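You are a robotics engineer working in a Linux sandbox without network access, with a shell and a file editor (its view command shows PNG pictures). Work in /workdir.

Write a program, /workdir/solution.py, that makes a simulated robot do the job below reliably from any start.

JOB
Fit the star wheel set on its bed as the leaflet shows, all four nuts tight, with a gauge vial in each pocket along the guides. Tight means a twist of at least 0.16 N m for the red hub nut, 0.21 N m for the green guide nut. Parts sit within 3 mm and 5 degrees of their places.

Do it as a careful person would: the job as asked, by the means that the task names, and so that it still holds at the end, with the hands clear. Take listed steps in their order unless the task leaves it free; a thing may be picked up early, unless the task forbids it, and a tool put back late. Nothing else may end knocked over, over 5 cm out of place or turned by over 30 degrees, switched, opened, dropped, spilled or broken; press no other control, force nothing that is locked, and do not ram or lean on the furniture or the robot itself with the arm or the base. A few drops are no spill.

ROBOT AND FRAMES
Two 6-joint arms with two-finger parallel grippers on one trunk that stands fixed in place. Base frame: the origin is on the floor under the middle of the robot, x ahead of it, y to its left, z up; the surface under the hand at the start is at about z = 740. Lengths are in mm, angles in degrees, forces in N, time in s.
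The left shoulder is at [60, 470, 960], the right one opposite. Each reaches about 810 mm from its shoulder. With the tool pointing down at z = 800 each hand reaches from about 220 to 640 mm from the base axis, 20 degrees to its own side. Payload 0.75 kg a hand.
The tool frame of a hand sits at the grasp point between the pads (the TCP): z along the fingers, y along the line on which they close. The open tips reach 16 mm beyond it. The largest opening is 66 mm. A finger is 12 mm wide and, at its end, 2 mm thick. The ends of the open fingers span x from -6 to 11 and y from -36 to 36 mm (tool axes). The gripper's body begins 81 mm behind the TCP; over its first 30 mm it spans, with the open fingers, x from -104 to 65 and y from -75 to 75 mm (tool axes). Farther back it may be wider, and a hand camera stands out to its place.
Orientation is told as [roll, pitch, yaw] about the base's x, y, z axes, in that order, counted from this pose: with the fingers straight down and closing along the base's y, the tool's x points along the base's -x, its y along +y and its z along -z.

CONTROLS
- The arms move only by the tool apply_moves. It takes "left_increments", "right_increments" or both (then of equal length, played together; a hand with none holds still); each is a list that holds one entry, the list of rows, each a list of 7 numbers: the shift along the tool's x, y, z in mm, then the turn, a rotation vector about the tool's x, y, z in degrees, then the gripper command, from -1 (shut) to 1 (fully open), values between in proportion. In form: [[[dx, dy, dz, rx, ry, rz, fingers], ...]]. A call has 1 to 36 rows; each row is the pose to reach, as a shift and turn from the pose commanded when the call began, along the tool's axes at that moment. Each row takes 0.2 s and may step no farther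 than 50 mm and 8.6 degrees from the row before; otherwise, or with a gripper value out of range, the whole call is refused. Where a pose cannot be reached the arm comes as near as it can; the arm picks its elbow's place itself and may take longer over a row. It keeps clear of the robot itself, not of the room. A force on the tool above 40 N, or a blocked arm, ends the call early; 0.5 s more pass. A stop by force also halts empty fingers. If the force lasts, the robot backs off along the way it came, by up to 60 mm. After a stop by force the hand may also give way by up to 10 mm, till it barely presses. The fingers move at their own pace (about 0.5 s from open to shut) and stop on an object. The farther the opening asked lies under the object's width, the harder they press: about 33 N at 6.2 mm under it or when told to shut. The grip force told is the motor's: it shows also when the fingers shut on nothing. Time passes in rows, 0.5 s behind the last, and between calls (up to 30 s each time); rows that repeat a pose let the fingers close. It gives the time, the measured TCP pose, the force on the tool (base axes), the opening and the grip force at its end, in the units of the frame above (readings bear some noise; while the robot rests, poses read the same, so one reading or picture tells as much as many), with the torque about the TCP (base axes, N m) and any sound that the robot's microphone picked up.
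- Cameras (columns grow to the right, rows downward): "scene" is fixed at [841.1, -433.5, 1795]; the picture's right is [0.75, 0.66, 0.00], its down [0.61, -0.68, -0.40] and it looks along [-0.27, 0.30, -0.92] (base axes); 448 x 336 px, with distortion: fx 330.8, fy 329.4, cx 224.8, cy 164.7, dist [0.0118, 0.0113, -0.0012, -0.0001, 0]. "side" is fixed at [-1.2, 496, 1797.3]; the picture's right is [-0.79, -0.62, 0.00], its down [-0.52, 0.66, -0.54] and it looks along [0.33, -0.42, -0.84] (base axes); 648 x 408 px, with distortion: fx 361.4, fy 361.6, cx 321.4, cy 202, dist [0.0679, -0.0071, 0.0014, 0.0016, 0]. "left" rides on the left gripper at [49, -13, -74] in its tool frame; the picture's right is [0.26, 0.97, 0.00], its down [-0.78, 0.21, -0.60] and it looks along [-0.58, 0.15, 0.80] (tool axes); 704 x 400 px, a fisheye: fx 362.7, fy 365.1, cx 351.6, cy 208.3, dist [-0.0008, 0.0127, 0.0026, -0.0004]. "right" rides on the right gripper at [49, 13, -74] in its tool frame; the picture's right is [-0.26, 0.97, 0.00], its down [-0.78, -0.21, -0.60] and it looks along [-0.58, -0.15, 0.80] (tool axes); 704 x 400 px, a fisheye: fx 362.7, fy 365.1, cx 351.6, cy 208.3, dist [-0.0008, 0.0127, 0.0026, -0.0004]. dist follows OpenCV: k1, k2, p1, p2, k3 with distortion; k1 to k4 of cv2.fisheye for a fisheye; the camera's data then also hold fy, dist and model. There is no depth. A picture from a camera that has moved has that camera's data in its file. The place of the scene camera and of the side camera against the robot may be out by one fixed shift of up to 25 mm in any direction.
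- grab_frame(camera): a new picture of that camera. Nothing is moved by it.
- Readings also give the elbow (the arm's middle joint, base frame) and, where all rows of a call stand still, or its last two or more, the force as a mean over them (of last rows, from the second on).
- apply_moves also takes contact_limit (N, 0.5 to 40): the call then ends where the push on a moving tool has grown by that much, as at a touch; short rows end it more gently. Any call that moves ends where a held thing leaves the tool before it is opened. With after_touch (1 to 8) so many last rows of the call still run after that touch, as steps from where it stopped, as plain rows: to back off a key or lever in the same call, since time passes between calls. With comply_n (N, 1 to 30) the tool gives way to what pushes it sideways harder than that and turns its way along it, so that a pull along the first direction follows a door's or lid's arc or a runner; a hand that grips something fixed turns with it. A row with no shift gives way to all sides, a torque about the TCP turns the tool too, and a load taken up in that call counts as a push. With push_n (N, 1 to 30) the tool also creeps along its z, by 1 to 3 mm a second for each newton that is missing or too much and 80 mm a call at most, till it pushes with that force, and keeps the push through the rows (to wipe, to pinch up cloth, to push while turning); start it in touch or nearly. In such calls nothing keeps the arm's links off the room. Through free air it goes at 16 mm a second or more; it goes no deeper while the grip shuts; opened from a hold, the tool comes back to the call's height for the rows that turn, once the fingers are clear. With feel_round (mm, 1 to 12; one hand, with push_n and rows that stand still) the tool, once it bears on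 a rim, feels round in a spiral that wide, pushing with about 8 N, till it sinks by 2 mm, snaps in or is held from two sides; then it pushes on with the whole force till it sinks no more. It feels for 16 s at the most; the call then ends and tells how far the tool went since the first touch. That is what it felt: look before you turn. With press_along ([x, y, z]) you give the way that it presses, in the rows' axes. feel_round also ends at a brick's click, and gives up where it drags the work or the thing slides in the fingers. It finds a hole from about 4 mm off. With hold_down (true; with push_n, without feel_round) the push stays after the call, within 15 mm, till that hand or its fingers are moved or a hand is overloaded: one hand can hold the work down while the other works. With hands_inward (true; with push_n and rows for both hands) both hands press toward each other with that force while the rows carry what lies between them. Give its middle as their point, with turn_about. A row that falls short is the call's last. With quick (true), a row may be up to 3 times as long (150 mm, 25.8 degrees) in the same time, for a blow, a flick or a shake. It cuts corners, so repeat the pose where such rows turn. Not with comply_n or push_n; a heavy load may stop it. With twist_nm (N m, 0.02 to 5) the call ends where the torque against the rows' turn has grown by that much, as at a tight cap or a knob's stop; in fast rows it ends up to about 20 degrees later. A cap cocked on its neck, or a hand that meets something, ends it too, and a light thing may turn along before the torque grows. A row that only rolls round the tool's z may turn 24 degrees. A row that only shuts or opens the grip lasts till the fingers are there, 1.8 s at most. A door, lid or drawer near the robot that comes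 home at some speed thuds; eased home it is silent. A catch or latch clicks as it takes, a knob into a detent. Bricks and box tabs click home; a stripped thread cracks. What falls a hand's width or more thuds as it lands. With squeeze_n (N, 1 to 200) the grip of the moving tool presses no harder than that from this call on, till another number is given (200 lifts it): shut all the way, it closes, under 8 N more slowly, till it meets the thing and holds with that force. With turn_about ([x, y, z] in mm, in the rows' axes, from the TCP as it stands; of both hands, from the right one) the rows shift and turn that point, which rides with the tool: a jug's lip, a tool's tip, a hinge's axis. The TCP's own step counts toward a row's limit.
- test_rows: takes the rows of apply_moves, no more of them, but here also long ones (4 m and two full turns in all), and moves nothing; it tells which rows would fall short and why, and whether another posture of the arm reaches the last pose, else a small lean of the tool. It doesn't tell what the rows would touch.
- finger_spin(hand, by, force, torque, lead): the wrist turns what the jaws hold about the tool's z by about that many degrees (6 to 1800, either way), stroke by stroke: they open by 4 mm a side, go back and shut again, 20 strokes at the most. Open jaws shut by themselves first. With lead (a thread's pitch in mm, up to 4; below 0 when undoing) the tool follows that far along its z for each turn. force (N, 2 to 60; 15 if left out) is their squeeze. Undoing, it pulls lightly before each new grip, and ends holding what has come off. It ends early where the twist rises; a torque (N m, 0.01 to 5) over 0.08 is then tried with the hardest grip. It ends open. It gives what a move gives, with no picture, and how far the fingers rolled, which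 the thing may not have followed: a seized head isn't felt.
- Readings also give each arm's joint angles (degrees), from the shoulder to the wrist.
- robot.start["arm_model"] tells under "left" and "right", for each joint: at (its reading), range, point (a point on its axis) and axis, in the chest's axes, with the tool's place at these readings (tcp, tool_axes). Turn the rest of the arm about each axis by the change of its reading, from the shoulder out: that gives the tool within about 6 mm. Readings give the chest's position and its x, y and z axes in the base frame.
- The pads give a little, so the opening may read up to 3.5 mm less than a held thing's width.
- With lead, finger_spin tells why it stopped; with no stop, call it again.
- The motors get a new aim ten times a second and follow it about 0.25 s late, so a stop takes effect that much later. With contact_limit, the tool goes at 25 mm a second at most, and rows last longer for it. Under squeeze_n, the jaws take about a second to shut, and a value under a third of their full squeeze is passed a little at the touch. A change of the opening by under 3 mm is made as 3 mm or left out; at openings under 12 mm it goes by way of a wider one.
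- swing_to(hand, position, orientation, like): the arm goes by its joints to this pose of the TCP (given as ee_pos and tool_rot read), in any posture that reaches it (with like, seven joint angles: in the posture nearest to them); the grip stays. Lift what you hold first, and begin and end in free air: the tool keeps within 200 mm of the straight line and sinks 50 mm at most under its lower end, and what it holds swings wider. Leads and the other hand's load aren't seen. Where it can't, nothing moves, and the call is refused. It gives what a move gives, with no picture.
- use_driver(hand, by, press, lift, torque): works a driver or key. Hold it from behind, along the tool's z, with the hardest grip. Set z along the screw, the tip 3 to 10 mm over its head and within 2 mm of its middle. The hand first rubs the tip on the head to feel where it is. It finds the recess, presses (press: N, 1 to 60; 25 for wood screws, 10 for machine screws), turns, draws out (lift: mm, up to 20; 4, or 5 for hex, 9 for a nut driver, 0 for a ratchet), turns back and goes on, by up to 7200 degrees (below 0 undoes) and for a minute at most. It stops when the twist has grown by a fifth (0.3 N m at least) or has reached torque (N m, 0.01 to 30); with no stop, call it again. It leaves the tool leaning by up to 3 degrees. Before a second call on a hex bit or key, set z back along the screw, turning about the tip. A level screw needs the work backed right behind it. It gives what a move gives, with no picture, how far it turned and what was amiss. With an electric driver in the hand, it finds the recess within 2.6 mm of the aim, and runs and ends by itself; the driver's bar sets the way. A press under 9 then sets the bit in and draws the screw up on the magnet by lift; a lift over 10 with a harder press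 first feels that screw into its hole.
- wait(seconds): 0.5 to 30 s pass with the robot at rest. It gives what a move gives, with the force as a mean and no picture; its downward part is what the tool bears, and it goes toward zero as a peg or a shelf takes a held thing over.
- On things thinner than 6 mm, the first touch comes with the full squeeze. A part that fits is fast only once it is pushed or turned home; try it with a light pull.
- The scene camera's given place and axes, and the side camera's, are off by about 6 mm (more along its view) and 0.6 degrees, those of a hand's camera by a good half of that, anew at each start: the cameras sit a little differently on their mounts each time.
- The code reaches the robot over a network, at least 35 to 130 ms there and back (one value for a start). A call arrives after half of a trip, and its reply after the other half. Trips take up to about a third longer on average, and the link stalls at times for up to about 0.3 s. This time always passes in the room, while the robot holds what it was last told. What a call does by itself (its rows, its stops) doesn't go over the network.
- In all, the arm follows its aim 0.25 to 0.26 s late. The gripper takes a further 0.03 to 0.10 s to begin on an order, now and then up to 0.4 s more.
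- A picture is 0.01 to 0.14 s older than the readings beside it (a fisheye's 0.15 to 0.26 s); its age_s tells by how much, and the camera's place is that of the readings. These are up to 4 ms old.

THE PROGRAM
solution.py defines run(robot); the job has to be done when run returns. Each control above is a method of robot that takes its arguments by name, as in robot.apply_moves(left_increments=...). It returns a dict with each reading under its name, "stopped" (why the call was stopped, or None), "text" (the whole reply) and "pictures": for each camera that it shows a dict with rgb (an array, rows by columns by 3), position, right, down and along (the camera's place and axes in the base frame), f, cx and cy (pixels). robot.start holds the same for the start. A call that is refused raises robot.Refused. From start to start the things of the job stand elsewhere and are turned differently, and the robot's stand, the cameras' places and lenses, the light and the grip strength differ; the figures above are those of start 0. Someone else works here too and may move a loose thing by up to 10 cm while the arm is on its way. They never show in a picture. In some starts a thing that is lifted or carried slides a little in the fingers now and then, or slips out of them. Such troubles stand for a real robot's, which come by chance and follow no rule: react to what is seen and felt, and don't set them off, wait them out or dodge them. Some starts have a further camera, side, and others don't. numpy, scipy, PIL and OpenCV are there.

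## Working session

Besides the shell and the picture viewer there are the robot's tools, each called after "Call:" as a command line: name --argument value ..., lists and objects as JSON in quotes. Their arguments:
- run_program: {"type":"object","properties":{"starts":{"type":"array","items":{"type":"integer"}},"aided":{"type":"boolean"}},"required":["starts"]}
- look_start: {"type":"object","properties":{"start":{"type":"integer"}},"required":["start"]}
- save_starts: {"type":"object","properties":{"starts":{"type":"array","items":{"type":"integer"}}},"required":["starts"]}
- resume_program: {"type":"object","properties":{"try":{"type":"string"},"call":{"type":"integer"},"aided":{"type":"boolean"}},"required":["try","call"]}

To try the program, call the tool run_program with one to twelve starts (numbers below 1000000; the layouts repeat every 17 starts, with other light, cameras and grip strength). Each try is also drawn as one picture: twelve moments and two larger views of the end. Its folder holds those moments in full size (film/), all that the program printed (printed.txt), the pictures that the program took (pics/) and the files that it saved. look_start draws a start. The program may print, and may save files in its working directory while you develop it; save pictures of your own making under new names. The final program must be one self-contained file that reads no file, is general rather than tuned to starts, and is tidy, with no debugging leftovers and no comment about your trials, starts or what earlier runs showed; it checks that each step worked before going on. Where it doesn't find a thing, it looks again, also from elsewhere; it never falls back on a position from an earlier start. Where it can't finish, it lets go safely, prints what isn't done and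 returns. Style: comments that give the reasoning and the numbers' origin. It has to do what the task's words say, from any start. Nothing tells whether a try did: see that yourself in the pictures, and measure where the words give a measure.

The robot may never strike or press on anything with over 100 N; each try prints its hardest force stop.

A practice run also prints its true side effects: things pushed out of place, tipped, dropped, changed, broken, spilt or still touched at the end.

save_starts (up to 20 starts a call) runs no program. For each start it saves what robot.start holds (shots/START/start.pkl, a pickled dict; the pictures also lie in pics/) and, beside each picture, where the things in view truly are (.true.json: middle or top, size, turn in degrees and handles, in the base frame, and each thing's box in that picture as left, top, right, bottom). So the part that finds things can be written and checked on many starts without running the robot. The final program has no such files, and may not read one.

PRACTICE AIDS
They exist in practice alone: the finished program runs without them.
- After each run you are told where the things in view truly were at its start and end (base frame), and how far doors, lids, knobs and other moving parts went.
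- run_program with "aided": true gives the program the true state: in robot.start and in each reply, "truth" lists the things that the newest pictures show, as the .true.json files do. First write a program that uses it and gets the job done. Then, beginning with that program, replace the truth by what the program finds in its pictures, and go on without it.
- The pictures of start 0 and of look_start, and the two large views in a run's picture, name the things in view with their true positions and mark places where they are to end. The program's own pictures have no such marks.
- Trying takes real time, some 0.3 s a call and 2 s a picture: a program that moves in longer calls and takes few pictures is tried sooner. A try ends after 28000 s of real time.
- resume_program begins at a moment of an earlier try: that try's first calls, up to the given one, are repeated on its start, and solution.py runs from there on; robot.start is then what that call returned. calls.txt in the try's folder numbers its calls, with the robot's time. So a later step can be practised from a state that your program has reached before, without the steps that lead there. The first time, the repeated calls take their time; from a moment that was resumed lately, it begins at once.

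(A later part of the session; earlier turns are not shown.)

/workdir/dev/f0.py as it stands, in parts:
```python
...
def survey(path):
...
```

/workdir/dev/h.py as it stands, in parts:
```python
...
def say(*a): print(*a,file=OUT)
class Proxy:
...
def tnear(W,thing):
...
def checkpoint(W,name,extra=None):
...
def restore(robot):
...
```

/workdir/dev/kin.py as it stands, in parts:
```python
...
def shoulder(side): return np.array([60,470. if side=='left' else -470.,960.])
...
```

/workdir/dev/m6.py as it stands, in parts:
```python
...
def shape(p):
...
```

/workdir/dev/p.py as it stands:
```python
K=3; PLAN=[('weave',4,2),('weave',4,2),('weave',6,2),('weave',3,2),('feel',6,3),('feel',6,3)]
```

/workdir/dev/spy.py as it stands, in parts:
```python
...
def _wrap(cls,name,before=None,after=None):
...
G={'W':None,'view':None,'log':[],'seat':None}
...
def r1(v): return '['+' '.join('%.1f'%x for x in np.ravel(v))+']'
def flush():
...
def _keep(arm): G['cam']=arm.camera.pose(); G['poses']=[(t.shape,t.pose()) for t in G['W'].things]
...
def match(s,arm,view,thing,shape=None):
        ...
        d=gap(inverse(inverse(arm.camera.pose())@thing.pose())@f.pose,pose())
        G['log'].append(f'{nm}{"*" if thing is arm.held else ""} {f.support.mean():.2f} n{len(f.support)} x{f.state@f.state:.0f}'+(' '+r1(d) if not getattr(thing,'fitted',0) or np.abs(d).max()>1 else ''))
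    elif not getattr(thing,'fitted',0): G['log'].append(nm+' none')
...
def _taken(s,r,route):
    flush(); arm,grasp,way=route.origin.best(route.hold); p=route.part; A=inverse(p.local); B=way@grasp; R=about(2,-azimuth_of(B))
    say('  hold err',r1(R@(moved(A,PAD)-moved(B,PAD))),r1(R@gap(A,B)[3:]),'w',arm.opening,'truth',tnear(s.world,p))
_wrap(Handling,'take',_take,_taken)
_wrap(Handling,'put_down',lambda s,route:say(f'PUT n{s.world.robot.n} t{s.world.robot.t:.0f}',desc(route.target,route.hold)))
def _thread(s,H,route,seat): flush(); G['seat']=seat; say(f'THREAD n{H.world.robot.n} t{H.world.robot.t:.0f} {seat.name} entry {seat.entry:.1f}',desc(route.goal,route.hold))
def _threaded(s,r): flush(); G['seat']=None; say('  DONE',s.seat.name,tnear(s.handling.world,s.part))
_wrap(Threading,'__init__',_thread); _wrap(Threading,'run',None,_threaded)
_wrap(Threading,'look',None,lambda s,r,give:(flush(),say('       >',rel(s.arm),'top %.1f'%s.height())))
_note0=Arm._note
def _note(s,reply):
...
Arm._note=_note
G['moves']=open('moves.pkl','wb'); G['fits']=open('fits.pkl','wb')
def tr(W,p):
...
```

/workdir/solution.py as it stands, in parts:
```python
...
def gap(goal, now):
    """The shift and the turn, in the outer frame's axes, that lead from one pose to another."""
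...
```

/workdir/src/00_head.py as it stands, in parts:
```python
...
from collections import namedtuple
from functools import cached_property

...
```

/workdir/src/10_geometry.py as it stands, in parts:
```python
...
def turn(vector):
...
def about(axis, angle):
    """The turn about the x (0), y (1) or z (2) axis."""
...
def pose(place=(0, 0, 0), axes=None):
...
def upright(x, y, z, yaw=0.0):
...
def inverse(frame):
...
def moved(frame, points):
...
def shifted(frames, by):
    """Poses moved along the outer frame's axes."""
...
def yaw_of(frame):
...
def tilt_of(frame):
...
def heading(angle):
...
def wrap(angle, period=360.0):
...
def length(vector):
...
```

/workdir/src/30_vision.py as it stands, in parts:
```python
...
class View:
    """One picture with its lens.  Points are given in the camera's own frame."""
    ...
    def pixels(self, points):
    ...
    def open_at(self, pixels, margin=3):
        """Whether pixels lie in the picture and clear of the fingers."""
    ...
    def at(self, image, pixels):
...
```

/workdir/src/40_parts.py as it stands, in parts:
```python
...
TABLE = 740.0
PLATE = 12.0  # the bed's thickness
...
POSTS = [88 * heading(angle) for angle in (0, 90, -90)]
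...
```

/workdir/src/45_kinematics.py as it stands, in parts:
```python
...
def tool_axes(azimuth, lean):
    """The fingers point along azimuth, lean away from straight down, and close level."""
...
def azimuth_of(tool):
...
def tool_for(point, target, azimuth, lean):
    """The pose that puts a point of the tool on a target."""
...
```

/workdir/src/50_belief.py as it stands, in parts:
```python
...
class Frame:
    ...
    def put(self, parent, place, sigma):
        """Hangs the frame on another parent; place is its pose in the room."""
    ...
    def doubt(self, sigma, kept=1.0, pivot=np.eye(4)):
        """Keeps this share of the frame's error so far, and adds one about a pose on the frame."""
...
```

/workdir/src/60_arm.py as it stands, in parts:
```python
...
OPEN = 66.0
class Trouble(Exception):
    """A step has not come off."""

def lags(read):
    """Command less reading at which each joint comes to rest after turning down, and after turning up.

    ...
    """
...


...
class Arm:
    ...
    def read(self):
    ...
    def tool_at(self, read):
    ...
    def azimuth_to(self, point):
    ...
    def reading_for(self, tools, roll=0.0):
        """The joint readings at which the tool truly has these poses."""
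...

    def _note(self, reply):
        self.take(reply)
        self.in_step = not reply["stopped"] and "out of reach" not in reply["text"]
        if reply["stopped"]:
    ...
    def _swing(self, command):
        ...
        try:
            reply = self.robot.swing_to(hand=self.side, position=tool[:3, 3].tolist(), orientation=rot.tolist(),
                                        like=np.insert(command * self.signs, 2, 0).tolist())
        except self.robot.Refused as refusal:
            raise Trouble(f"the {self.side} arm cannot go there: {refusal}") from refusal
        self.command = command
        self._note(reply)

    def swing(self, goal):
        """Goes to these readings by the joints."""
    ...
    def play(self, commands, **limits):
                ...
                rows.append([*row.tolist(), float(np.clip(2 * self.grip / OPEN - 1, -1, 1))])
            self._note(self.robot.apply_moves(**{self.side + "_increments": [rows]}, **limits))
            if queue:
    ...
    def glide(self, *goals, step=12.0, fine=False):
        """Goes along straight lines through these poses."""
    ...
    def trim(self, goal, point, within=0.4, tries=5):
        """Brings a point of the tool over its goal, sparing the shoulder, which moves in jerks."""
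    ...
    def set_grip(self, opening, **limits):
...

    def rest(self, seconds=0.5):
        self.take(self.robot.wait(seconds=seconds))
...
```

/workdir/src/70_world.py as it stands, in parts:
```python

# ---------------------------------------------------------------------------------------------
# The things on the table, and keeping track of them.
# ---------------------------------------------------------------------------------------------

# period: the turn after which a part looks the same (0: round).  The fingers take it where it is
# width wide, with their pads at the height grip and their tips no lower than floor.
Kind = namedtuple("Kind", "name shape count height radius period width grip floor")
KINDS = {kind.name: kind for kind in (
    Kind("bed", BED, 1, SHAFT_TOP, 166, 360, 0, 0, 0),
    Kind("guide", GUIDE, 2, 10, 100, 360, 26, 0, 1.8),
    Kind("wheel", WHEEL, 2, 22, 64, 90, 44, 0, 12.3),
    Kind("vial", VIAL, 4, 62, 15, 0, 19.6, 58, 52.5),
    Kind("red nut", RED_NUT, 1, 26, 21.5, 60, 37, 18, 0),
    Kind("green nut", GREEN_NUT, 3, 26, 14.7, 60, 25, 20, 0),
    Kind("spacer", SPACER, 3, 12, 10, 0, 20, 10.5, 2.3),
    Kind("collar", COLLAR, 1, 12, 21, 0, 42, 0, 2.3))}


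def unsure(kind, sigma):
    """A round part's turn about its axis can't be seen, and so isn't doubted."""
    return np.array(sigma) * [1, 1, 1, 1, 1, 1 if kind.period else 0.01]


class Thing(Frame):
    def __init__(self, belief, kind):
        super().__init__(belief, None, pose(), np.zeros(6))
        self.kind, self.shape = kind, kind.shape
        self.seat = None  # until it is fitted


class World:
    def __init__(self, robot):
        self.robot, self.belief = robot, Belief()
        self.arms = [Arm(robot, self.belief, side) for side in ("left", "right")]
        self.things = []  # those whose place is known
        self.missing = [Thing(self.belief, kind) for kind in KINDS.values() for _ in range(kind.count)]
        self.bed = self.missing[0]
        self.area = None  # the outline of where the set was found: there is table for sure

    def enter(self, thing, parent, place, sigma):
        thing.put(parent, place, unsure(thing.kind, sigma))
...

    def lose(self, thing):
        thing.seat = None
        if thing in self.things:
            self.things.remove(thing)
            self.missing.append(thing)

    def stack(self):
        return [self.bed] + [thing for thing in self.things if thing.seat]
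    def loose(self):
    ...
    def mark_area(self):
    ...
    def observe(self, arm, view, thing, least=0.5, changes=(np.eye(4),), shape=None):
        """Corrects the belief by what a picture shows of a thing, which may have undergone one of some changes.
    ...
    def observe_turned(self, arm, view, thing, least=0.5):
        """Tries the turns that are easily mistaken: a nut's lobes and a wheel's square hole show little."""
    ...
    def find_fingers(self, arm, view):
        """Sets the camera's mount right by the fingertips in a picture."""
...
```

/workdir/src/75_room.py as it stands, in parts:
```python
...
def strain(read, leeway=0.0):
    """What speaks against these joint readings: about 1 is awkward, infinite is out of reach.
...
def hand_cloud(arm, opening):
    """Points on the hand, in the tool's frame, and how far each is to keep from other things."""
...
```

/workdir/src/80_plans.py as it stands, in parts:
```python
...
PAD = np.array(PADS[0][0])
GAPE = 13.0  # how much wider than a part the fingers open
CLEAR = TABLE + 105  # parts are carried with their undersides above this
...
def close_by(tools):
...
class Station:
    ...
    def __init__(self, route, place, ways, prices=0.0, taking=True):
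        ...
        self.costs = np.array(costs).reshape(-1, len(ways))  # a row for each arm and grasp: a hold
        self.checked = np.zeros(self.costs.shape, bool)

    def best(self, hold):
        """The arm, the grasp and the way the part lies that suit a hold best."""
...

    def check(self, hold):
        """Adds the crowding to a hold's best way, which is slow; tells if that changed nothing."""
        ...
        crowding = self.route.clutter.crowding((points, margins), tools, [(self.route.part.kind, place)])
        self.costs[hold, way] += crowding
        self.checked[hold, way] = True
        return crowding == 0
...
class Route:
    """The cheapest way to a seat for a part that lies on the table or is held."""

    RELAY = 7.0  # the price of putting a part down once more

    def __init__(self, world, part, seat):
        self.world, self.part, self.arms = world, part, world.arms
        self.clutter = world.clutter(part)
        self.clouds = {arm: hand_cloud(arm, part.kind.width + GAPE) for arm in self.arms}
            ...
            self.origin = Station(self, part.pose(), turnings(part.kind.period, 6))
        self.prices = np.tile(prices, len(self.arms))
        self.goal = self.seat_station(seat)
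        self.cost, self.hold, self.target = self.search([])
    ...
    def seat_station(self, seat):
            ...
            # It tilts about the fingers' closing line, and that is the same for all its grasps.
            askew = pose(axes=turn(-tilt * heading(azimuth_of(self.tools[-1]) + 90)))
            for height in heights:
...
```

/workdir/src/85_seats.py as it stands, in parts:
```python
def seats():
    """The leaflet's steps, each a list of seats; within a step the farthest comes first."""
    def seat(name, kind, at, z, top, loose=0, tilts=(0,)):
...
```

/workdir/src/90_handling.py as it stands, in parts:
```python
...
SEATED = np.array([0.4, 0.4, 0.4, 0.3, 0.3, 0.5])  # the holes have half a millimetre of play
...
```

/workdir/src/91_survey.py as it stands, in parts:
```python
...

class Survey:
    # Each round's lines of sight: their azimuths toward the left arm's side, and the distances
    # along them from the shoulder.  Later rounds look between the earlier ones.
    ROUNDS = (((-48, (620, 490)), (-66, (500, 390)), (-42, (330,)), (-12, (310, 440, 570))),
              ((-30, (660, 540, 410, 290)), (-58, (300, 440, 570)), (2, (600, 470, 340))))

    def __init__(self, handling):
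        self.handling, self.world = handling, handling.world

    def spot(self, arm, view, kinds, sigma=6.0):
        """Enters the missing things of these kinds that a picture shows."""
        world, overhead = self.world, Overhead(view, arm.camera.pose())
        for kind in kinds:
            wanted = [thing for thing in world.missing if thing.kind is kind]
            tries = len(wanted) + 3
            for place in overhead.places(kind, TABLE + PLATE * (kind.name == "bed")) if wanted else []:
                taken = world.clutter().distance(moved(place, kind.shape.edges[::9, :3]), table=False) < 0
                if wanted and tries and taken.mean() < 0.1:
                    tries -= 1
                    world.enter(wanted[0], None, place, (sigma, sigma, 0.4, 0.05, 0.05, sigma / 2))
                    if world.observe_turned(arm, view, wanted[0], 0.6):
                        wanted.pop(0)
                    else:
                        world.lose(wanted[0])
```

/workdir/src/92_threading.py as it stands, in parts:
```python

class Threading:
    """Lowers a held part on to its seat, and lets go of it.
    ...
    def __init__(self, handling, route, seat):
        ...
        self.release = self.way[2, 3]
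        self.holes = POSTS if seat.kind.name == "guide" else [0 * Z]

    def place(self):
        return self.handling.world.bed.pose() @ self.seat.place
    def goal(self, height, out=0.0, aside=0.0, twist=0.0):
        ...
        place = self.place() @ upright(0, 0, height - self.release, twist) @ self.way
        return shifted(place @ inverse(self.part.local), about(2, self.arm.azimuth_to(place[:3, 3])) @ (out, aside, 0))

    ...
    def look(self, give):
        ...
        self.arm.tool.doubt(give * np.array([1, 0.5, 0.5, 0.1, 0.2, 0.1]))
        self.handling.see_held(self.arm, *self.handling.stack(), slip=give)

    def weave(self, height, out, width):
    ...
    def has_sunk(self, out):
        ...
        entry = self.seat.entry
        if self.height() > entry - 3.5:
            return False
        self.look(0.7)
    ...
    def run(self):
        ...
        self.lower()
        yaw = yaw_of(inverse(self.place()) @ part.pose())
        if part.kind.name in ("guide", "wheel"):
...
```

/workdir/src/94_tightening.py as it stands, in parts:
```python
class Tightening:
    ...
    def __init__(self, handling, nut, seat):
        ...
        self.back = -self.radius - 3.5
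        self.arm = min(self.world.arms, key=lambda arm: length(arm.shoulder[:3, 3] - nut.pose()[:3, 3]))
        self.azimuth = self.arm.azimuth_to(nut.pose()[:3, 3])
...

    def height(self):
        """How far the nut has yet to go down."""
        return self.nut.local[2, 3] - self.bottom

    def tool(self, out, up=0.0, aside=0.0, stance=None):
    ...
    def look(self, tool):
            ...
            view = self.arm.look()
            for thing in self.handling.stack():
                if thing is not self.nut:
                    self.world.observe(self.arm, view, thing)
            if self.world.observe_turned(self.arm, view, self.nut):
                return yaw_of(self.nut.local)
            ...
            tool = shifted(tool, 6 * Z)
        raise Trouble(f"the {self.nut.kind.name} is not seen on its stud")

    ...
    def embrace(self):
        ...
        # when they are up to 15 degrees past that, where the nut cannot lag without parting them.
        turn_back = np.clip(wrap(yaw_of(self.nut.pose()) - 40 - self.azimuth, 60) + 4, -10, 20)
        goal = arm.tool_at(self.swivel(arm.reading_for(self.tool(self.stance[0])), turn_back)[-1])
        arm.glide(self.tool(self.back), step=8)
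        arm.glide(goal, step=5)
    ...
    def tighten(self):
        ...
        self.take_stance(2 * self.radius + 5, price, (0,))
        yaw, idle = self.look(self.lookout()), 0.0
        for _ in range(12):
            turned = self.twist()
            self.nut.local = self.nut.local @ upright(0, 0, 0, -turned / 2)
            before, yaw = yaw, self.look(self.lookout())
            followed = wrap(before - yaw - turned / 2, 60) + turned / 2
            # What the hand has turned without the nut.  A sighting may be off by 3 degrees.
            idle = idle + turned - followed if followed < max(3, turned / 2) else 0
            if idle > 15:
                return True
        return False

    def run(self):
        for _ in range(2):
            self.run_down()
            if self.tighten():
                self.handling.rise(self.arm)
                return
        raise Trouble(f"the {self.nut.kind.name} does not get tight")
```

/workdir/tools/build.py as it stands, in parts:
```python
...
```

```bash
cd /workdir && python - <<'E'
def sub(f,a,b,n=1):
    s=open(f).read(); assert s.count(a)>=1,(f,a); open(f,'w').write(s.replace(a,b) if n==0 else s.replace(a,b,n))
s=open('src/91_survey.py').read(); s=s[:s.index('class Survey:')]
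open('src/91_survey.py','w').write(s+'''class Survey:
    # Each round's lines of sight: their azimuths for the left arm, and the distances along them
    # from the shoulder.  The second round looks between the lines of the first.
    ROUNDS = (((-48, (620, 490)), (-66, (500, 390)), (-42, (330,)), (-12, (310, 440, 570))),
              ((-30, (660, 540, 410, 290)), (-58, (300, 440, 570)), (2, (600, 470, 340))))

    def __init__(self, handling):
        self.handling, self.world = handling, handling.world

    def calibrate(self, arm):
        """Looks at the bed from several postures, which tells by how much the joints read off."""
        bed, seen = self.world.bed, 0
        for distance, lean, swivel in ((300, 0, 0), (170, 35, 0), (150, 40, -25), (150, 30, 25), (120, 45, 0)):
            self.handling.face(arm, moved(bed.pose(), (-15, 0, 10)), distance, lean, swivel)
            seen += bool(self.world.observe(arm, arm.look(), bed, 0.45))
        return seen >= 3

    def find_bed(self):
        world, bed = self.world, self.world.bed
        for x, y in ((600, 0), (500, 0), (550, 200), (550, -200)):
            for arm in world.arms:
                self.handling.face(arm, np.array([x, y, TABLE]), 300, 0)
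                view = arm.look()
                places = Overhead(view, arm.camera.pose()).places(bed.kind, TABLE + PLATE)[:6]
                if places:
                    # Its plate fits when turned round too, so the best place is wanted, not the first.
                    world.enter(bed, None, places[0], (20, 20, 0.5, 0.05, 0.05, 5))
                    if (world.observe(arm, view, bed, 0.45, [inverse(places[0]) @ place for place in places])
                            and all(self.calibrate(each) for each in world.arms)):
                        return
                    world.lose(bed)
        raise Trouble("the bed is not found")

    def has_room(self, thing, place):
        """Whether a thing could have this place without being inside another."""
        return (self.world.clutter(thing).distance(moved(place, thing.shape.edges[::9, :3]), table=False) < 0).mean() < 0.1

    def spot(self, arm, view):
        """Enters the missing parts that a picture shows."""
        world, overhead = self.world, Overhead(view, arm.camera.pose())
        for kind in KINDS.values():
            wanted = [thing for thing in world.missing if thing.kind is kind]
            places = [place for place in overhead.places(kind, TABLE) if self.has_room(wanted[0], place)] if wanted else []
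            for place in places[:len(wanted) + 3]:
                if wanted and self.has_room(wanted[0], place):
                    world.enter(wanted[0], None, place, (6, 6, 0.4, 0.05, 0.05, 3))
                    # Shadows and the like get up to 0.45 of a contour on to edges, parts 0.7 or more.
                    if world.observe_turned(arm, view, wanted[0], 0.6) and self.has_room(wanted[0], wanted[0].pose()):
                        wanted.pop(0)
                    else:
                        world.lose(wanted[0])

    def scan(self, arm, point, distance=230, swivel=0):
        """Looks at a point of the table: checks on the loose parts in view, and finds missing ones."""
        world = self.world
        self.handling.face(arm, np.r_[point[:2], TABLE], distance, 0, swivel)
        view = arm.look()
        world.observe(arm, view, world.bed)
        for thing in sorted(world.loose(), key=lambda thing: length(thing.pose()[:2, 3] - point[:2])):
            points = moved(inverse(arm.camera.pose()) @ thing.pose(), thing.shape.edges[::9, :3])
            shown = view.open_at(view.pixels(points)).mean()
            if shown > 0.5 and length(points.mean(0)) < 400:
                thing.doubt(unsure(thing.kind, (1.5, 1.5, 0, 0, 0, 1)))
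                if world.observe_turned(arm, view, thing) == 0 and shown > 0.8:
                    world.lose(thing)
        if world.missing:
            self.spot(arm, view)

    def sweep(self, lines):
        for arm in self.world.arms[::-1]:
            for azimuth, distances in lines:
                for distance in distances:
                    if self.world.missing:
                        self.scan(arm, arm.shoulder[:3, 3] + distance * heading(azimuth * arm.sign))

    def search(self):
        """Looks for the missing parts: first around where they were last, then all over the table."""
        world = self.world
        for thing in list(world.missing) if world.area is not None else []:
            last = thing.pose()[:3, 3]
            arm = world.nearest_arm(last)
            for ahead, swivel in ((0, 0), (-90, -30), (-90, 30), (60, 0)):
                if thing in world.missing:
                    self.scan(arm, last + ahead * heading(arm.azimuth_to(last)), swivel=swivel)
        for lines in self.ROUNDS:
            self.sweep(lines)
''')
sub('src/70_world.py','''    def lose(self, thing):
        thing.seat = None
''','''    def lose(self, thing):
        """The thing keeps its last place, for the search to begin at."""
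        thing.put(None, thing.pose(), np.zeros(6))
        thing.seat = None
''')
sub('src/70_world.py','''    def stack(self):''','''    def nearest_arm(self, point):
        return min(self.arms, key=lambda arm: length(arm.shoulder[:2, 3] - point[:2]))

    def stack(self):''')
sub('src/70_world.py','''        self.seat = None  # until it is fitted
''','''        self.seat = None  # until it is fitted
        self.source = None  # the tool's pose when it took this part from the table
        self.share = 0.0  # of its contour that lay on edges when it was last seen in the fingers
''')
open('src/90_handling.py','w').write('''

# ---------------------------------------------------------------------------------------------
# Taking a part, carrying it and leaving it.
# ---------------------------------------------------------------------------------------------

RESTING = np.array([2.0, 2.0, 0.3, 0.1, 0.1, 3.0])  # how unsure a part is that was left on the table


def over(tool, place):
    """The pose straight above, at which a part that has this place is clear of everything."""
    return shifted(tool, (CLEAR - place[2, 3]) * Z)


class Handling:
    def __init__(self, world):
        self.world = world

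    def travel(self, arm, tool, roll=0.0):
        """Swings to a pose, as much higher as it takes to pass over everything."""
        world, first, last = self.world, arm.read, arm.reading_for(tool, roll)
        if np.isnan(last).any():
            raise Trouble(f"a place is too far for the {arm.side} arm")
        points = hand_cloud(arm, arm.opening)[0][::3]
        if arm.held:
            points = np.vstack([points, moved(arm.held.local, arm.held.shape.edges[::10, :3])])
        clutter = world.clutter(arm.held)
        for raised in np.outer((0, 4, 8, 14, 22), np.eye(6)[1]):
            rooms = [clutter.distance(moved(arm.tool_at(read - raised), points)).min() for read in np.linspace(first, last, 25)]
            if min(rooms) > 20:
                break
        corners = (first - raised, last - raised, last) if raised.any() else (last,)
        for corner in corners:
            (arm.carry if arm.held else arm.swing)(corner)

    def park(self, arm):
        """Takes a hand up and back on its own side, out of the other's way."""
        tool = pose(arm.shoulder[:3, 3] + (280, 0, 20), tool_axes(0, 10))
        if length(arm.tool.pose()[:3, 3] - tool[:3, 3]) > 60:
            self.travel(arm, tool)

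    def clear_for(self, arm):
        for other in self.world.arms:
            if other is not arm:
                self.park(other)

    def go_over(self, arm, tool, place):
        self.clear_for(arm)
        self.travel(arm, over(tool, place), arm.reading_for(tool)[3])

    def face(self, arm, point, distance=110.0, lean=20, swivel=0.0):
        """Points the camera at a point, leaning no more than it takes to get there."""
        for lean in range(lean, 58, 6):
            away = max(distance, (CLEAR + 25 - point[2]) / heading(lean)[0])
            # This far ahead of the fingers' line lies the middle of what they leave of the picture.
            tool = tool_for((33 - 0.3 * away, 0, away), point, arm.azimuth_to(point) + swivel, lean)
            if strain(arm.reading_for(tool)) < 1:
                break
        self.clear_for(arm)
        self.travel(arm, tool)
        if arm.grip < OPEN:
            arm.set_grip(OPEN)

    def see_held(self, arm, *things, slip=1.0):
        """Looks at some things, and tells whether the held part is seen; it may have slid by slip mm."""
        part, view = arm.held, arm.look()
        if not arm.holds():
            raise Trouble(f"the {part.kind.name} is not in the fingers")
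        for thing in things:
            self.world.observe(arm, view, thing)
        # The pads leave it free to slide between them and to tip about the closing line.
        grasp, play = inverse(part.local), unsure(part.kind, (1, 0.1, 1, 0.3, 2, 0.5))
        pivot = upright(*moved(grasp, PAD), azimuth_of(grasp))
        part.doubt(slip * play, pivot=pivot)
        share = self.world.observe(arm, view, part, max(0.5, 0.85 * part.share))
        if not share:
            part.doubt(3 * play, pivot=pivot)
            tips = [pivot @ pose(axes=about(1, tip)) @ inverse(pivot) for tip in (0, 7, -7, 15, -15, 25, -25)]
            share = self.world.observe(arm, view, part, 0.5, tips)
        part.share = share or part.share
        return bool(share)

    def take(self, route):
        world, part, kind = self.world, route.part, route.part.kind
        arm, grasp, way = route.origin.best(route.hold)

        def goal():
            return part.pose() @ way @ grasp

        self.go_over(arm, goal(), part.pose())
        arm.set_grip(kind.width + GAPE)
        seen = False
        for approach in (afar, close_by):
            arm.glide(approach(goal()), step=20)
            part.doubt(unsure(kind, (0.3 if seen else 2.0) * np.array([1, 1, 0, 0, 0, 1])))
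            share = world.observe(arm, arm.look(), part)
            if share == 0 or not (share or seen or approach is afar):
                raise Trouble(f"the {kind.name} is not where it was")
            seen = bool(share)
        arm.glide(shifted(goal(), 3 * Z), step=6)
        arm.glide(goal(), fine=True)
        arm.trim(goal(), PAD, within=0.7)
        # Closing, the fingers push the part to their middle.
        tool, place = arm.tool.pose(), part.pose() @ way
        aside = moved(inverse(tool), goal()[:3, 3])[1]
        part.source, part.share = None if part.parent else tool, 0.7
        world.enter(part, arm.tool, shifted(place, -aside * tool[:3, 1]), (0.3, 0.3, 0.3, 0.3, 0.3, 2))
        arm.held = part
        arm.set_grip(0, squeeze_n=200)
        arm.glide(over(arm.tool.pose(), place))
        if not self.see_held(arm, slip=1.5):
            raise Trouble(f"the {kind.name} does not lie in the fingers as it should")

    def rise(self, arm):
        """Takes the hand straight up until it, and what it holds, is clear of everything."""
        low = min(frame.pose()[2, 3] for frame in (arm.tool, arm.held) if frame) - (0 if arm.held else 25)
        if low < CLEAR - 10:
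            arm.glide(shifted(arm.tool.pose(), (CLEAR - low) * Z), step=15)

    def let_go(self, arm, parent, place, sigma):
        part, arm.held = arm.held, None
        self.world.enter(part, parent, place, sigma)
        arm.set_grip(part.kind.width + GAPE)
        self.rise(arm)

    def set_down(self, arm, aim):
        """Leaves the held part on the table; aim gives the tool's pose there, but for its height."""
        part = arm.held

        def goal(height):
            lowest = moved(aim() @ part.local, part.shape.edges[:, :3])[:, 2].min()
            return shifted(aim(), (TABLE + height - lowest) * Z)

        self.go_over(arm, goal(0), pose(TABLE * Z))
        self.see_held(arm)
        arm.glide(goal(12), step=15)
        # The table's height is known to 2 mm or so, and the arm gives as much to 4 N.
        arm.glide(goal(-2.5), step=3, fine=True)
        self.let_go(arm, None, upright(*part.pose()[:2, 3], TABLE, yaw_of(part.pose())), RESTING)

    def relay(self, route):
        arm, _, way = route.target.best(route.hold)
        self.set_down(arm, lambda: route.target.place @ way @ inverse(route.part.local))
''')
sub('src/60_arm.py','''    def rest(self''','''    def holds(self):
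        """Whether the shut fingers still have their part between them."""
        return self.opening > self.held.kind.width / 2

    def rest(self''')
# planner
sub('src/80_plans.py','''        self.checked = np.zeros(self.costs.shape, bool)
''','''        self.costs += route.whim * route.dice.random(self.costs.shape)
        self.checked = np.zeros(self.costs.shape, bool)
''')
sub('src/80_plans.py','''        self.costs[hold, way] += crowding
''','''        if self.taking and crowding < np.inf:
            # Another thing may stand between the camera and what the fingers are to close on.
            sight = np.linspace((close_by(tool) @ arm.camera.local)[:3, 3], moved(tool, PAD), 12)
            crowding += 2 * (self.route.clutter.distance(sight, table=False).min() < 4)
        self.costs[hold, way] += crowding
''')
sub('src/80_plans.py','''    """The cheapest way to a seat for a part that lies on the table or is held."""
''','''    """The cheapest way to a seat for a part that lies on the table or is held.

    A whim shakes the costs by that much, so that what has failed is not tried in the same way again.
    """
''')
sub('src/80_plans.py','''    def __init__(self, world, part, seat):
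        self.world, self.part, self.arms = world, part, world.arms
''','''    def __init__(self, world, part, seat, whim=0):
        self.world, self.part, self.arms = world, part, world.arms
        self.whim, self.dice = whim, np.random.default_rng(whim)
''')
sub('src/80_plans.py','''        self.prices = np.tile(prices, len(self.arms))
''','''        self.prices = np.tile(prices, len(self.arms)) + whim * self.dice.random(len(self.arms) * len(prices))
''')
sub('src/80_plans.py','''            askew = pose(axes=turn(-tilt * heading(azimuth_of(self.tools[-1]) + 90)))''','''            askew = pose(axes=turn(-tilt * heading(azimuth_of(self.tools[-1]) + 90)))''')
# threading
f='src/92_threading.py'
sub(f,'''        self.holes = POSTS if seat.kind.name == "guide" else [0 * Z]
''','''        self.holes = POSTS if seat.kind.name == "guide" else [0 * Z]
        self.taken = self.hold = self.part.local  # how the part sat in the fingers at first, and as steered by
''')
sub(f,'''place @ inverse(self.part.local), about''','''place @ inverse(self.hold), about''')
sub(f,'''        self.handling.see_held(self.arm, *self.handling.stack(), slip=give)
''','''        seen = self.handling.see_held(self.arm, *self.handling.world.stack(), slip=give)
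        if not seen or tilt_of(inverse(self.taken) @ self.part.local) > 20:
            raise Trouble(f"{self.seat.name} has shifted in the fingers")
        # A guide that bears on a post's top tips; steering it level would only tip it further.
        if len(self.holes) == 1 or not -5.5 < self.height() - self.seat.entry < 2:
            self.hold = self.part.local
''')
s=open(f).read(); s=s[:s.index('        yaw = yaw_of(inverse(self.place())')]
open(f,'w').write(s+'''        if self.height() > self.seat.entry - 2:
            raise Trouble(f"{self.seat.name} has come off again")
        yaw = yaw_of(inverse(self.place()) @ part.pose())
        if part.kind.name in ("guide", "wheel"):
            yaw -= wrap(yaw, part.kind.period)
        handling.let_go(arm, handling.world.bed, self.place() @ upright(0, 0, 0, yaw), SEATED)
''')
sub(f,'''class Threading:''','''SEATED = np.array([0.4, 0.4, 0.4, 0.3, 0.3, 2.0])  # the holes have half a millimetre of play


class Threading:''')
# tightening
f='src/94_tightening.py'
sub(f,'''min(self.world.arms, key=lambda arm: length(arm.shoulder[:3, 3] - nut.pose()[:3, 3]))''','self.world.nearest_arm(nut.pose()[:3, 3])')
sub(f,'self.handling.stack()','self.world.stack()')
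sub(f,'''observe_turned(self.arm, view, self.nut)''','''observe_turned(self.arm, view, self.nut, 0.45)''')
sub(f,'''        turn_back = np.clip(wrap(yaw_of(self.nut.pose()) - 40 - self.azimuth, 60) + 4, -10, 20)
        goal = arm.tool_at(self.swivel(arm.reading_for(self.tool(self.stance[0])), turn_back)[-1])
''','''        # But the hand has to turn by some degrees before the pads' give is taken up.
        straight = arm.reading_for(self.tool(self.stance[0]))
        end = azimuth_of(arm.tool_at(self.swivel(straight, -26)[-1])) - self.azimuth
        turn_back = np.clip(wrap(yaw_of(self.nut.pose()) - 40 - self.azimuth, 60) + 4, end + 16, 20)
        goal = arm.tool_at(self.swivel(straight, turn_back)[-1])
''')
sub(f,'''        yaw, idle = self.look(self.lookout()), 0.0
        for _ in range(12):
''','''        yaw, twists = self.look(self.lookout()), []
        for _ in range(14):
''')
sub(f,'''            followed = wrap(before - yaw - turned / 2, 60) + turned / 2
            # What the hand has turned without the nut.  A sighting may be off by 3 degrees.
            idle = idle + turned - followed if followed < max(3, turned / 2) else 0
            if idle > 15:
                return True
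''','''            twists.append((turned > 3, turned, wrap(before - yaw - turned / 2, 60) + turned / 2))
            # Over the last few twists taken together; a sighting may be off by 2 degrees.
            if any(count >= 2 and by_hand > 17 and by_nut < 3.5 for count, by_hand, by_nut in np.cumsum(twists[::-1], 0)):
                return True
''')
sub('src/85_seats.py','"""The leaflet\'s steps, each a list of seats; within a step the farthest comes first."""','"""The seats in the leaflet\'s order; within one of its steps the farthest comes first."""')
E
cat > src/98_job.py <<'E'


# ---------------------------------------------------------------------------------------------
# The job.
# ---------------------------------------------------------------------------------------------

class Job:
    TRIES = 7  # for each seat

    def __init__(self, robot):
        self.world = World(robot)
        self.handling = Handling(self.world)
        self.survey = Survey(self.handling)
        self.left = seats()

    def get_bearings(self):
        world = self.world
        for arm in world.arms:
            world.find_fingers(arm, View(world.robot.start["pictures"][arm.side]))
        self.survey.find_bed()
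        self.survey.search()
        world.mark_area()

    def plan(self, seat, whim):
        """The best route of any part for a seat.  One that sticks above the seat has to come off first."""
        parts = [part for part in self.world.things if part.kind is seat.kind and not part.seat]
        routes = [Route(self.world, part, seat, whim) for part in [part for part in parts if part.parent] or parts]
        routes = [route for route in routes if route.target]
        if not routes:
            raise Trouble(f"no hand gets a {seat.kind.name} there" if parts else f"no {seat.kind.name} is found")
        return min(routes, key=lambda route: route.cost)

    def fetch(self, seat, whim):
        """Gets a part into a hand that can take it straight to a seat, and gives that route."""
        world = self.world
        for _ in range(6):
            route = self.plan(seat, whim)
            if route.origin:
                # Before the hand goes down among the parts, it sees that they are where they were.
                if route.part in world.loose():
                    spot = moved(route.origin.tool(route.hold), PAD)
                    self.survey.scan(route.origin.best(route.hold)[0], spot, 150)
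                    self.survey.search()
                    route = self.plan(seat, whim)
                self.handling.take(route)
                route = self.plan(seat, whim)
            if route.target is route.goal:
                return route
            self.handling.relay(route)
        raise Trouble(f"no hand gets a {seat.kind.name} there")

    def inspect(self, part, seat, heights):
        """Looks for a part at these heights over a seat, from up to three sides; gives its height or None."""
        world, place = self.world, self.world.bed.pose() @ seat.place
        arm = world.nearest_arm(place[:3, 3])
        yaws = (0, 20, -20) if part.kind.period == 60 else (0,)
        part.doubt(unsure(part.kind, (0, 0, 1.5, 0, 0, 8 * (len(yaws) > 1))))
        for swivel in (0, 25, -25):
            self.handling.face(arm, place[:3, 3], 130, swivel=swivel)
            view = arm.look()
            for thing in world.stack():
                if thing is not part:
                    world.observe(arm, view, thing)
            if world.observe(arm, view, part, 0.5, [upright(0, 0, height, yaw) for height in heights for yaw in yaws]):
                return part.local[2, 3] - seat.place[2, 3]
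        return None

    def check_seat(self, part, seat):
        """Sees whether a part that was left over a seat is on it, sticks above it, or has fallen off."""
        height = self.inspect(part, seat, (0, 4))
        if height is None or height > 2:
            self.world.enter(part, self.world.bed, self.world.bed.pose() @ seat.place @ upright(0, 0, 0, yaw_of(part.local)), SEATED)
            height = self.inspect(part, seat, np.arange(0, seat.entry, 4))
        if height is None:
            self.world.lose(part)
            raise Trouble(f"{seat.name} is not seen on its seat")
        if height > 2.5:
            raise Trouble(f"{seat.name} sticks {height:.0f} mm above its seat")
        part.seat = seat

    def free_hands(self, seat):
        """After a trouble: lifts the hands clear, and puts back what one of them holds."""
        world = self.world
        for arm in world.arms:
            arm.rest()
            part = arm.held
            if part and not arm.holds():
                arm.held = None
                if length((inverse(world.bed.pose() @ seat.place) @ part.pose())[:2, 3]) < 10:
                    # It may well have slid down on to its seat.
                    world.enter(part, world.bed, world.bed.pose() @ seat.place, SEATED)
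                else:
                    world.lose(part)
            if arm.grip == 0 and not arm.held:
                arm.set_grip(min(arm.opening + GAPE, OPEN))
            self.handling.rise(arm)
            if arm.held and part.source is not None:
                self.handling.set_down(arm, lambda: part.source)

    def fill(self, seat, whim):
        world = self.world
        for part in list(world.things):
            if part.parent is world.bed and not part.seat:
                with reported():
                    self.check_seat(part, seat)
        part = next((part for part in world.things if part.seat is seat), None)
        if not part:
            self.survey.search()
            route = self.fetch(seat, whim)
            part = route.part
            Threading(self.handling, route, seat).run()
            self.check_seat(part, seat)
        if "nut" in part.kind.name:
            Tightening(self.handling, part, seat).run()

    def complete(self, seat):
        for tries in range(self.TRIES):
            with reported():
                if tries:
                    self.free_hands(seat)
                self.fill(seat, whim=max(0, tries - 1))
                return True
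        return False

    def review(self):
        """Looks the whole set over from both sides; gives the seats whose parts are not seen on them."""
        world = self.world
        unseen = set(world.stack()[1:])
        for swivel in (0, 30, -30):
            for arm in world.arms:
                if unseen:
                    self.handling.face(arm, moved(world.bed.pose(), 30 * X + 30 * Z), 150, 40, swivel)
                    view = arm.look()
                    unseen -= {thing for thing in world.stack() if world.observe(arm, view, thing, 0.4)}
        return [part.seat for part in world.things if part in unseen]

    def run(self):
        with reported():
            self.get_bearings()
            while self.left and self.complete(self.left[0]):
                self.left.pop(0)
            if not self.left:
                for seat in self.review():
                    print(f"{seat.name} was fitted, but is not seen at the last look")
        if self.left:
            print("not done:", ", ".join(seat.name for seat in self.left))
            with reported():
                self.free_hands(self.left[0])
        for arm in self.world.arms:
            with reported():
                self.handling.park(arm)


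def run(robot):
    Job(robot).run()
E
python - <<'E'
def sub(f,a,b,n=1):
    s=open(f).read(); assert s.count(a)>=1,(f,a); open(f,'w').write(s.replace(a,b) if n==0 else s.replace(a,b,n))
sub('/workdir/src/00_head.py','from functools','from contextlib import contextmanager\nfrom functools')
sub('/workdir/src/60_arm.py','''def lags(read):''','''@contextmanager
def reported():
    """A trouble ends the block and is printed."""
    try:
        yield
    except Trouble as trouble:
        print(trouble)


def lags(read):''')
sub('/workdir/src/80_plans.py','''    def check(self, hold):''','''    def tool(self, hold):
        _, grasp, way = self.best(hold)
        return self.place @ way @ grasp

    def check(self, hold):''')
E
```

```text
(no output)
```

```bash
cd /workdir && python - <<'E'
def sub(f,a,b,n=1):
    s=open(f).read(); assert s.count(a)>=1,(f,a); open(f,'w').write(s.replace(a,b) if n==0 else s.replace(a,b,n))
f='src/91_survey.py'
sub(f,'''        self.handling, self.world = handling, handling.world

    def calibrate''','''        self.handling, self.world = handling, handling.world
        self.given_up = set()

    def calibrate''')
sub(f,'''    def search(self):
        """Looks for the missing parts: first around where they were last, then all over the table."""
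        world = self.world
''','''    def search(self, again=False):
        """Looks for the missing parts: first around where they were last, then all over the table."""
        world = self.world
        if set(world.missing) <= self.given_up and not again:
            return
''')
sub(f,'''            self.sweep(lines)
''','''            self.sweep(lines)
        self.given_up = set(world.missing)

    def check_on(self, arm, part):
        """Before the hand goes down among the parts, it sees that they are where they were."""
        middle = moved(part.pose(), part.shape.edges[:, :3]).mean(0)
        self.scan(arm, middle - 30 * heading(arm.azimuth_to(middle)), 170 + 0.6 * part.kind.radius)
        self.search()
''')
sub(f,'swivel=swivel)','230, swivel)')
f='src/90_handling.py'
sub(f,'if arm.grip < OPEN:','if arm.grip < OPEN and not arm.held:')
sub(f,'''                raise Trouble(f"the {kind.name} is not where''','''                if part.parent is None:
                    world.lose(part)
                raise Trouble(f"the {kind.name} is not where''')
f='src/98_job.py'
sub(f,'''                # Before the hand goes down among the parts, it sees that they are where they were.
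                if route.part in world.loose():
                    spot = moved(route.origin.tool(route.hold), PAD)
                    self.survey.scan(route.origin.best(route.hold)[0], spot, 150)
                    self.survey.search()
''','''                if route.part in world.loose():
                    self.survey.check_on(route.origin.best(route.hold)[0], route.part)
''')
sub(f,'''        arm = world.nearest_arm(place[:3, 3])
''','''        arm = min(world.arms, key=lambda arm: length((arm.tool.pose() - place)[:3, 3]))
''')
sub(f,'''np.arange(0, seat.entry, 4))''','''np.arange(-8 * ("nut" in part.kind.name), seat.entry, 4))''')
sub(f,'''            arm.rest()
            part = arm.held
            if part and not arm.holds():
                arm.held = None
                if length((inverse(world.bed.pose() @ seat.place) @ part.pose())[:2, 3]) < 10:
                    # It may well have slid down on to its seat.
                    world.enter(part, world.bed, world.bed.pose() @ seat.place, SEATED)
                else:
                    world.lose(part)
            if arm.grip == 0 and not arm.held:
                arm.set_grip(min(arm.opening + GAPE, OPEN))
            self.handling.rise(arm)
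            if arm.held and part.source is not None:
                self.handling.set_down(arm, lambda: part.source)
''','''            arm.rest()
            part, place = arm.held, world.bed.pose() @ seat.place
            if part and arm.holds():
                with reported():
                    self.handling.rise(arm)
            if part and (not arm.holds() or part.pose()[2, 3] < CLEAR - 25):
                # It has slipped out or is wedged.  Over its seat it may well slide down by itself.
                if length((part.pose() - place)[:2, 3]) < 10:
                    self.handling.let_go(arm, world.bed, place, SEATED)
                else:
                    self.handling.let_go(arm, None, part.pose(), RESTING)
                    world.lose(part)
            elif part and part.source is not None:
                self.handling.set_down(arm, lambda: part.source)
            elif not part:
                if arm.grip == 0:
                    arm.set_grip(min(arm.opening + GAPE, OPEN))
                self.handling.rise(arm)
''')
sub(f,'''            self.survey.search()
            route = self.fetch''','''            self.survey.search(again=all(part.seat or part.kind is not seat.kind for part in world.things))
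            route = self.fetch''')
sub('src/80_plans.py','''    def tool(self, hold):
        _, grasp, way = self.best(hold)
        return self.place @ way @ grasp

''','')
f='src/92_threading.py'
sub(f,'''    def height(self):
        """Of the part's highest hole over its seat."""
        return moved(inverse(self.place()) @ self.part.pose(), self.holes)[:, 2].max()
''','''    def height(self, hold=None):
        """Of the part's highest hole over its seat."""
        part = self.part.pose() if hold is None else self.arm.tool.pose() @ hold
        return moved(inverse(self.place()) @ part, self.holes)[:, 2].max()
''')
sub(f,'''        if self.height() > entry - 3.5:
            return False''','''        if self.height(self.hold) > entry - 3.5:
            return False''')
f='src/94_tightening.py'
sub(f,'''        raise Trouble(f"the {self.nut.kind.name} is not seen on its stud")''','''        self.nut.seat = None
        raise Trouble(f"the {self.nut.kind.name} is not seen on its stud")''')
sub(f,'''        for _ in range(2):
            self.run_down()
            if self.tighten():
                self.handling.rise(self.arm)
                return
        raise Trouble(f"the {self.nut.kind.name} does not get tight")
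''','''        self.run_down()
        if not self.tighten():
            raise Trouble(f"the {self.nut.kind.name} does not get tight")
        self.handling.rise(self.arm)
''')
f='src/60_arm.py'
sub(f,'''        try:
            reply = self.robot.swing_to(hand=self.side, position=tool[:3, 3].tolist(), orientation=rot.tolist(),
                                        like=np.insert(command * self.signs, 2, 0).tolist())
        except self.robot.Refused as refusal:
            raise Trouble(f"the {self.side} arm cannot go there: {refusal}") from refusal
        self.command = command
        self._note(reply)
''','''        self.command = command
        self._call(self.robot.swing_to, hand=self.side, position=tool[:3, 3].tolist(), orientation=rot.tolist(),
                   like=np.insert(command * self.signs, 2, 0).tolist())
''')
sub(f,'''    def _note(self, reply):
        self.take(reply)
''','''    def _call(self, control, **arguments):
        self.in_step = False
        try:
            reply = control(**arguments)
        except self.robot.Refused as refusal:
            raise Trouble(f"the {self.side} arm cannot go there: {refusal}") from refusal
        self.take(reply)
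''')
sub(f,'''            self._note(self.robot.apply_moves(**{self.side + "_increments": [rows]}, **limits))''','''            self._call(self.robot.apply_moves, **{self.side + "_increments": [rows]}, **limits)''')
# spy
f='dev/spy.py'
s=open(f).read()
s=s.replace("getattr(thing,'fitted',0)","getattr(thing,'seat',0)")
s=s.replace("_wrap(Handling,'put_down',","_wrap(Handling,'relay',")
s=s.replace("A=inverse(p.local); B=way@grasp;","A=inverse(p.local); B=grasp;")
a=s.index('_note0=Arm._note'); b=s.index("G['moves']=open")
s=s[:a]+'''_call0=Arm._call
def _call(s,c,**k):
    before=s.read.copy()
    try: _call0(s,c,**k)
    finally:
        t=s.robot.last.get('text','')
        if 'out of reach' in t or 'short' in t: say('  SHORT',s.robot.n,[l for l in t.split('\\n') if 'reach' in l or 'short' in l])
        if G.get('moves') is not None: pickle.dump((s.robot.n,s.side,before,s.read,s.command,s.held and s.held.kind.name,s.force,s.torque,s.opening,G['seat'] is not None),G['moves']); G['moves'].flush()
Arm._call=_call
'''+s[b:]
s+='''
@contextmanager
def reported():
    try: yield
    except Trouble as e:
        flush(); G['seat']=None; G['T']=None; say('TROUBLE',G['W'].robot.n,e); print('n%d'%G['W'].robot.n,e)
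_wrap(World,'lose',lambda s,t:t.kind.name!='collar' and G['log'].append('LOSE '+t.kind.name) if not G.get('spot') else None)
def _spotted(s,r,arm,view):
    G['spot']=False; new=[t for t in s.world.things if t not in G['had']]
    G['log']=G['log'][:G['nlog']]+[f'NEW {t.kind.name} {r1(t.pose()[:2,3])} {yaw_of(t.pose()):.0f} {(tnear(s.world,t) or [0])[0]}' for t in new]; _keep(arm)
_wrap(Survey,'spot',lambda s,a,v:G.update(spot=True,had=list(s.world.things),nlog=len(G['log'])),_spotted)
_wrap(Job,'get_bearings',None,lambda s,r:(flush(),say('BEARINGS t%.0f'%s.world.robot.t,len(s.world.things),r1(s.world.bed.pose()[:3,3]),'%.1f'%yaw_of(s.world.bed.pose()),[r1(a.joints.offsets) for a in s.world.arms]),checkpoint(s.world,'s0')))
_wrap(Job,'check_seat',None,lambda s,r,p,seat:(flush(),say('  SEATED',seat.name,r1(gap(p.local,seat.place)[:5]),tnear(s.world,p)),'nut' in seat.name and checkpoint(s.world,'on%d'%(16-len(s.left)))))
_wrap(Job,'complete',None,lambda s,r,seat:r and checkpoint(s.world,'s%d'%(17-len(s.left))))
_wrap(Job,'review',None,lambda s,r:(flush(),say('REVIEW',[x.name for x in r])))
'''
s=s.replace("_wrap(Threading,'run',None,_threaded)","_wrap(Threading,'run',None,_threaded)").replace("say('  DONE',s.seat.name,tnear(s.handling.world,s.part))","say('  LET GO')")
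open(f,'w').write(s)
E
cat > dev/y7.py <<'E'

@guarded
def run(robot):
    if 'CK' in globals():
        W,_=restore(robot); J=Job.__new__(Job); J.world=W; J.handling=Handling(W); J.survey=Survey(J.handling); J.get_bearings=lambda:None
        S=seats(); done={t.seat.name:t for t in W.things if t.seat}
        for s in S:
            if s.name in done: done[s.name].seat=s
        J.left=S[globals().get('FROM',len(done)):globals().get('TO',16)]
    else: J=Job(Proxy(robot)); J.left=J.left[:globals().get('TO',16)]
    G['W']=J.world; J.run(); flush()
E
python tools/build.py dev/h.py dev/spy.py dev/y7.py && python -m pyflakes solution.py 2>/dev/null | head; python -c "
import ast;ast.parse(open('/workdir/solution.py').read())"; sed -n '/^class Threading/,/^class Tightening/p' solution.py | sed -n '30,75p'
```

```text
    def look(self, give):
        """A push bends the arm and shifts the part in the fingers by about give mm."""
        self.arm.tool.doubt(give * np.array([1, 0.5, 0.5, 0.1, 0.2, 0.1]))
        seen = self.handling.see_held(self.arm, *self.handling.world.stack(), slip=give)
        if not seen or tilt_of(inverse(self.taken) @ self.part.local) > 20:
            raise Trouble(f"{self.seat.name} has shifted in the fingers")
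        # A guide that bears on a post's top tips; steering it level would only tip it further.
        if len(self.holes) == 1 or not -5.5 < self.height() - self.seat.entry < 2:
            self.hold = self.part.local

    def weave(self, height, out, width):
        """Rubs the part to both sides and 0.8 mm outward, the arm aiming at this height.

        The wrist gives way outward under the push, and the shoulder moves smoothly only while
        it keeps its direction: so the search runs that way.  A guide's holes want a twist too.
        """
        path = [self.arm.read]
        for k in range(1, 7):
            at = out + 0.8 * k / 6
            twist = 0.6 * width * heading(170 * at)[1] if len(self.holes) > 1 else 0
            path.append(self.arm.solve(self.goal(height, at, width * heading(60 * k)[1], twist), path[-1]))
            path[-1][1] = max(path[-1][1], path[-2][1])
        self.arm.follow(path[1:], fine=True)

    def has_sunk(self, out):
        """Lying on a stud's top, a part reads up to 3 mm too low, or more if it tips in the fingers."""
        entry = self.seat.entry
        if self.height(self.hold) > entry - 3.5:
            return False
        self.look(0.7)
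        if entry - 5.5 < self.height() < entry - 2:
            self.arm.glide(self.goal(entry - 9, min(out, 0)), step=2, fine=True)
            self.look(0.7)
        return self.height() <= entry - 5.5

    def enter(self):
        arm, entry = self.arm, self.seat.entry
        for first, last, width in self.SEARCHES:
            arm.glide(self.goal(entry + 10, first))
            self.look(0.3)
            # 5 mm too low, the arm presses with about 6 N.
            arm.glide(self.goal(entry + 2, first), self.goal(entry - 5, first), step=2, fine=True)
            for out in np.arange(first, last, 0.8):
                if self.has_sunk(out):
                    return
```

```bash
cd /workdir && echo "TO=2" > dev/p.py && python tools/build.py dev/h.py dev/p.py dev/spy.py dev/y7.py
```

```text
(no output)
```

Call:
run_program --starts '[7]' --aided true

```text
start 7: the program ran to its end; ended at 251 s after 191 calls; force stops 0; side effects: none; picture: runs/038_start7/film.png
truly, at the start (base frame, mm): shaft collar middle [338.0, 1.0, 746.0], turned 160.0 degrees; star wheel middle [715.0, -194.0, 751.0], turned -81.0 degrees; curved guide middle [526.0, 341.0, 745.0], turned 99.0 degrees; star wheel middle [649.0, -383.0, 751.0], turned -4.0 degrees; curved guide middle [723.0, 291.0, 745.0], turned -97.0 degrees; post spacer middle [498.0, -422.0, 746.0], turned 154.0 degrees; post spacer middle [615.0, -116.0, 746.0], turned 81.0 degrees; post spacer middle [478.0, -348.0, 746.0], turned 173.0 degrees; gauge vial middle [451.0, 43.0, 771.0], turned 79.0 degrees; gauge vial middle [426.0, -14.0, 771.0], turned 176.0 degrees; gauge vial middle [457.0, 119.0, 771.0], turned -49.0 degrees; gauge vial middle [553.0, -265.0, 771.0], turned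 -168.0 degrees; red hub nut middle [521.0, -172.0, 753.0], turned -59.0 degrees; green guide nut middle [382.0, 103.0, 753.0], turned 92.0 degrees; green guide nut middle [291.0, 157.0, 753.0], turned 118.0 degrees; green guide nut middle [392.0, 247.0, 753.0], turned 95.0 degrees
truly, at the end (base frame, mm): shaft collar middle [613.0, 30.0, 758.0], turned 97.0 degrees; star wheel middle [715.0, -194.0, 751.0], turned -81.0 degrees; curved guide middle [526.0, 341.0, 745.0], turned 99.0 degrees; star wheel middle [649.0, -383.0, 751.0], turned -4.0 degrees; curved guide middle [656.0, 30.0, 769.0], turned -90.0 degrees; post spacer middle [498.0, -422.0, 746.0], turned 154.0 degrees; post spacer middle [615.0, -116.0, 746.0], turned 81.0 degrees; post spacer middle [478.0, -348.0, 746.0], turned 173.0 degrees; gauge vial middle [451.0, 43.0, 771.0], turned 79.0 degrees; gauge vial middle [426.0, -14.0, 771.0], turned 176.0 degrees; gauge vial middle [457.0, 119.0, 771.0], turned -49.0 degrees; gauge vial middle [553.0, -265.0, 771.0], turned -168.0 degrees; red hub nut middle [521.0, -172.0, 753.0], turned -59.0 degrees; green guide nut middle [382.0, 103.0, 753.0], turned 92.0 degrees; green guide nut middle [291.0, 157.0, 753.0], turned 118.0 degrees; green guide nut middle [392.0, 247.0, 753.0], turned 95.0 degrees
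```

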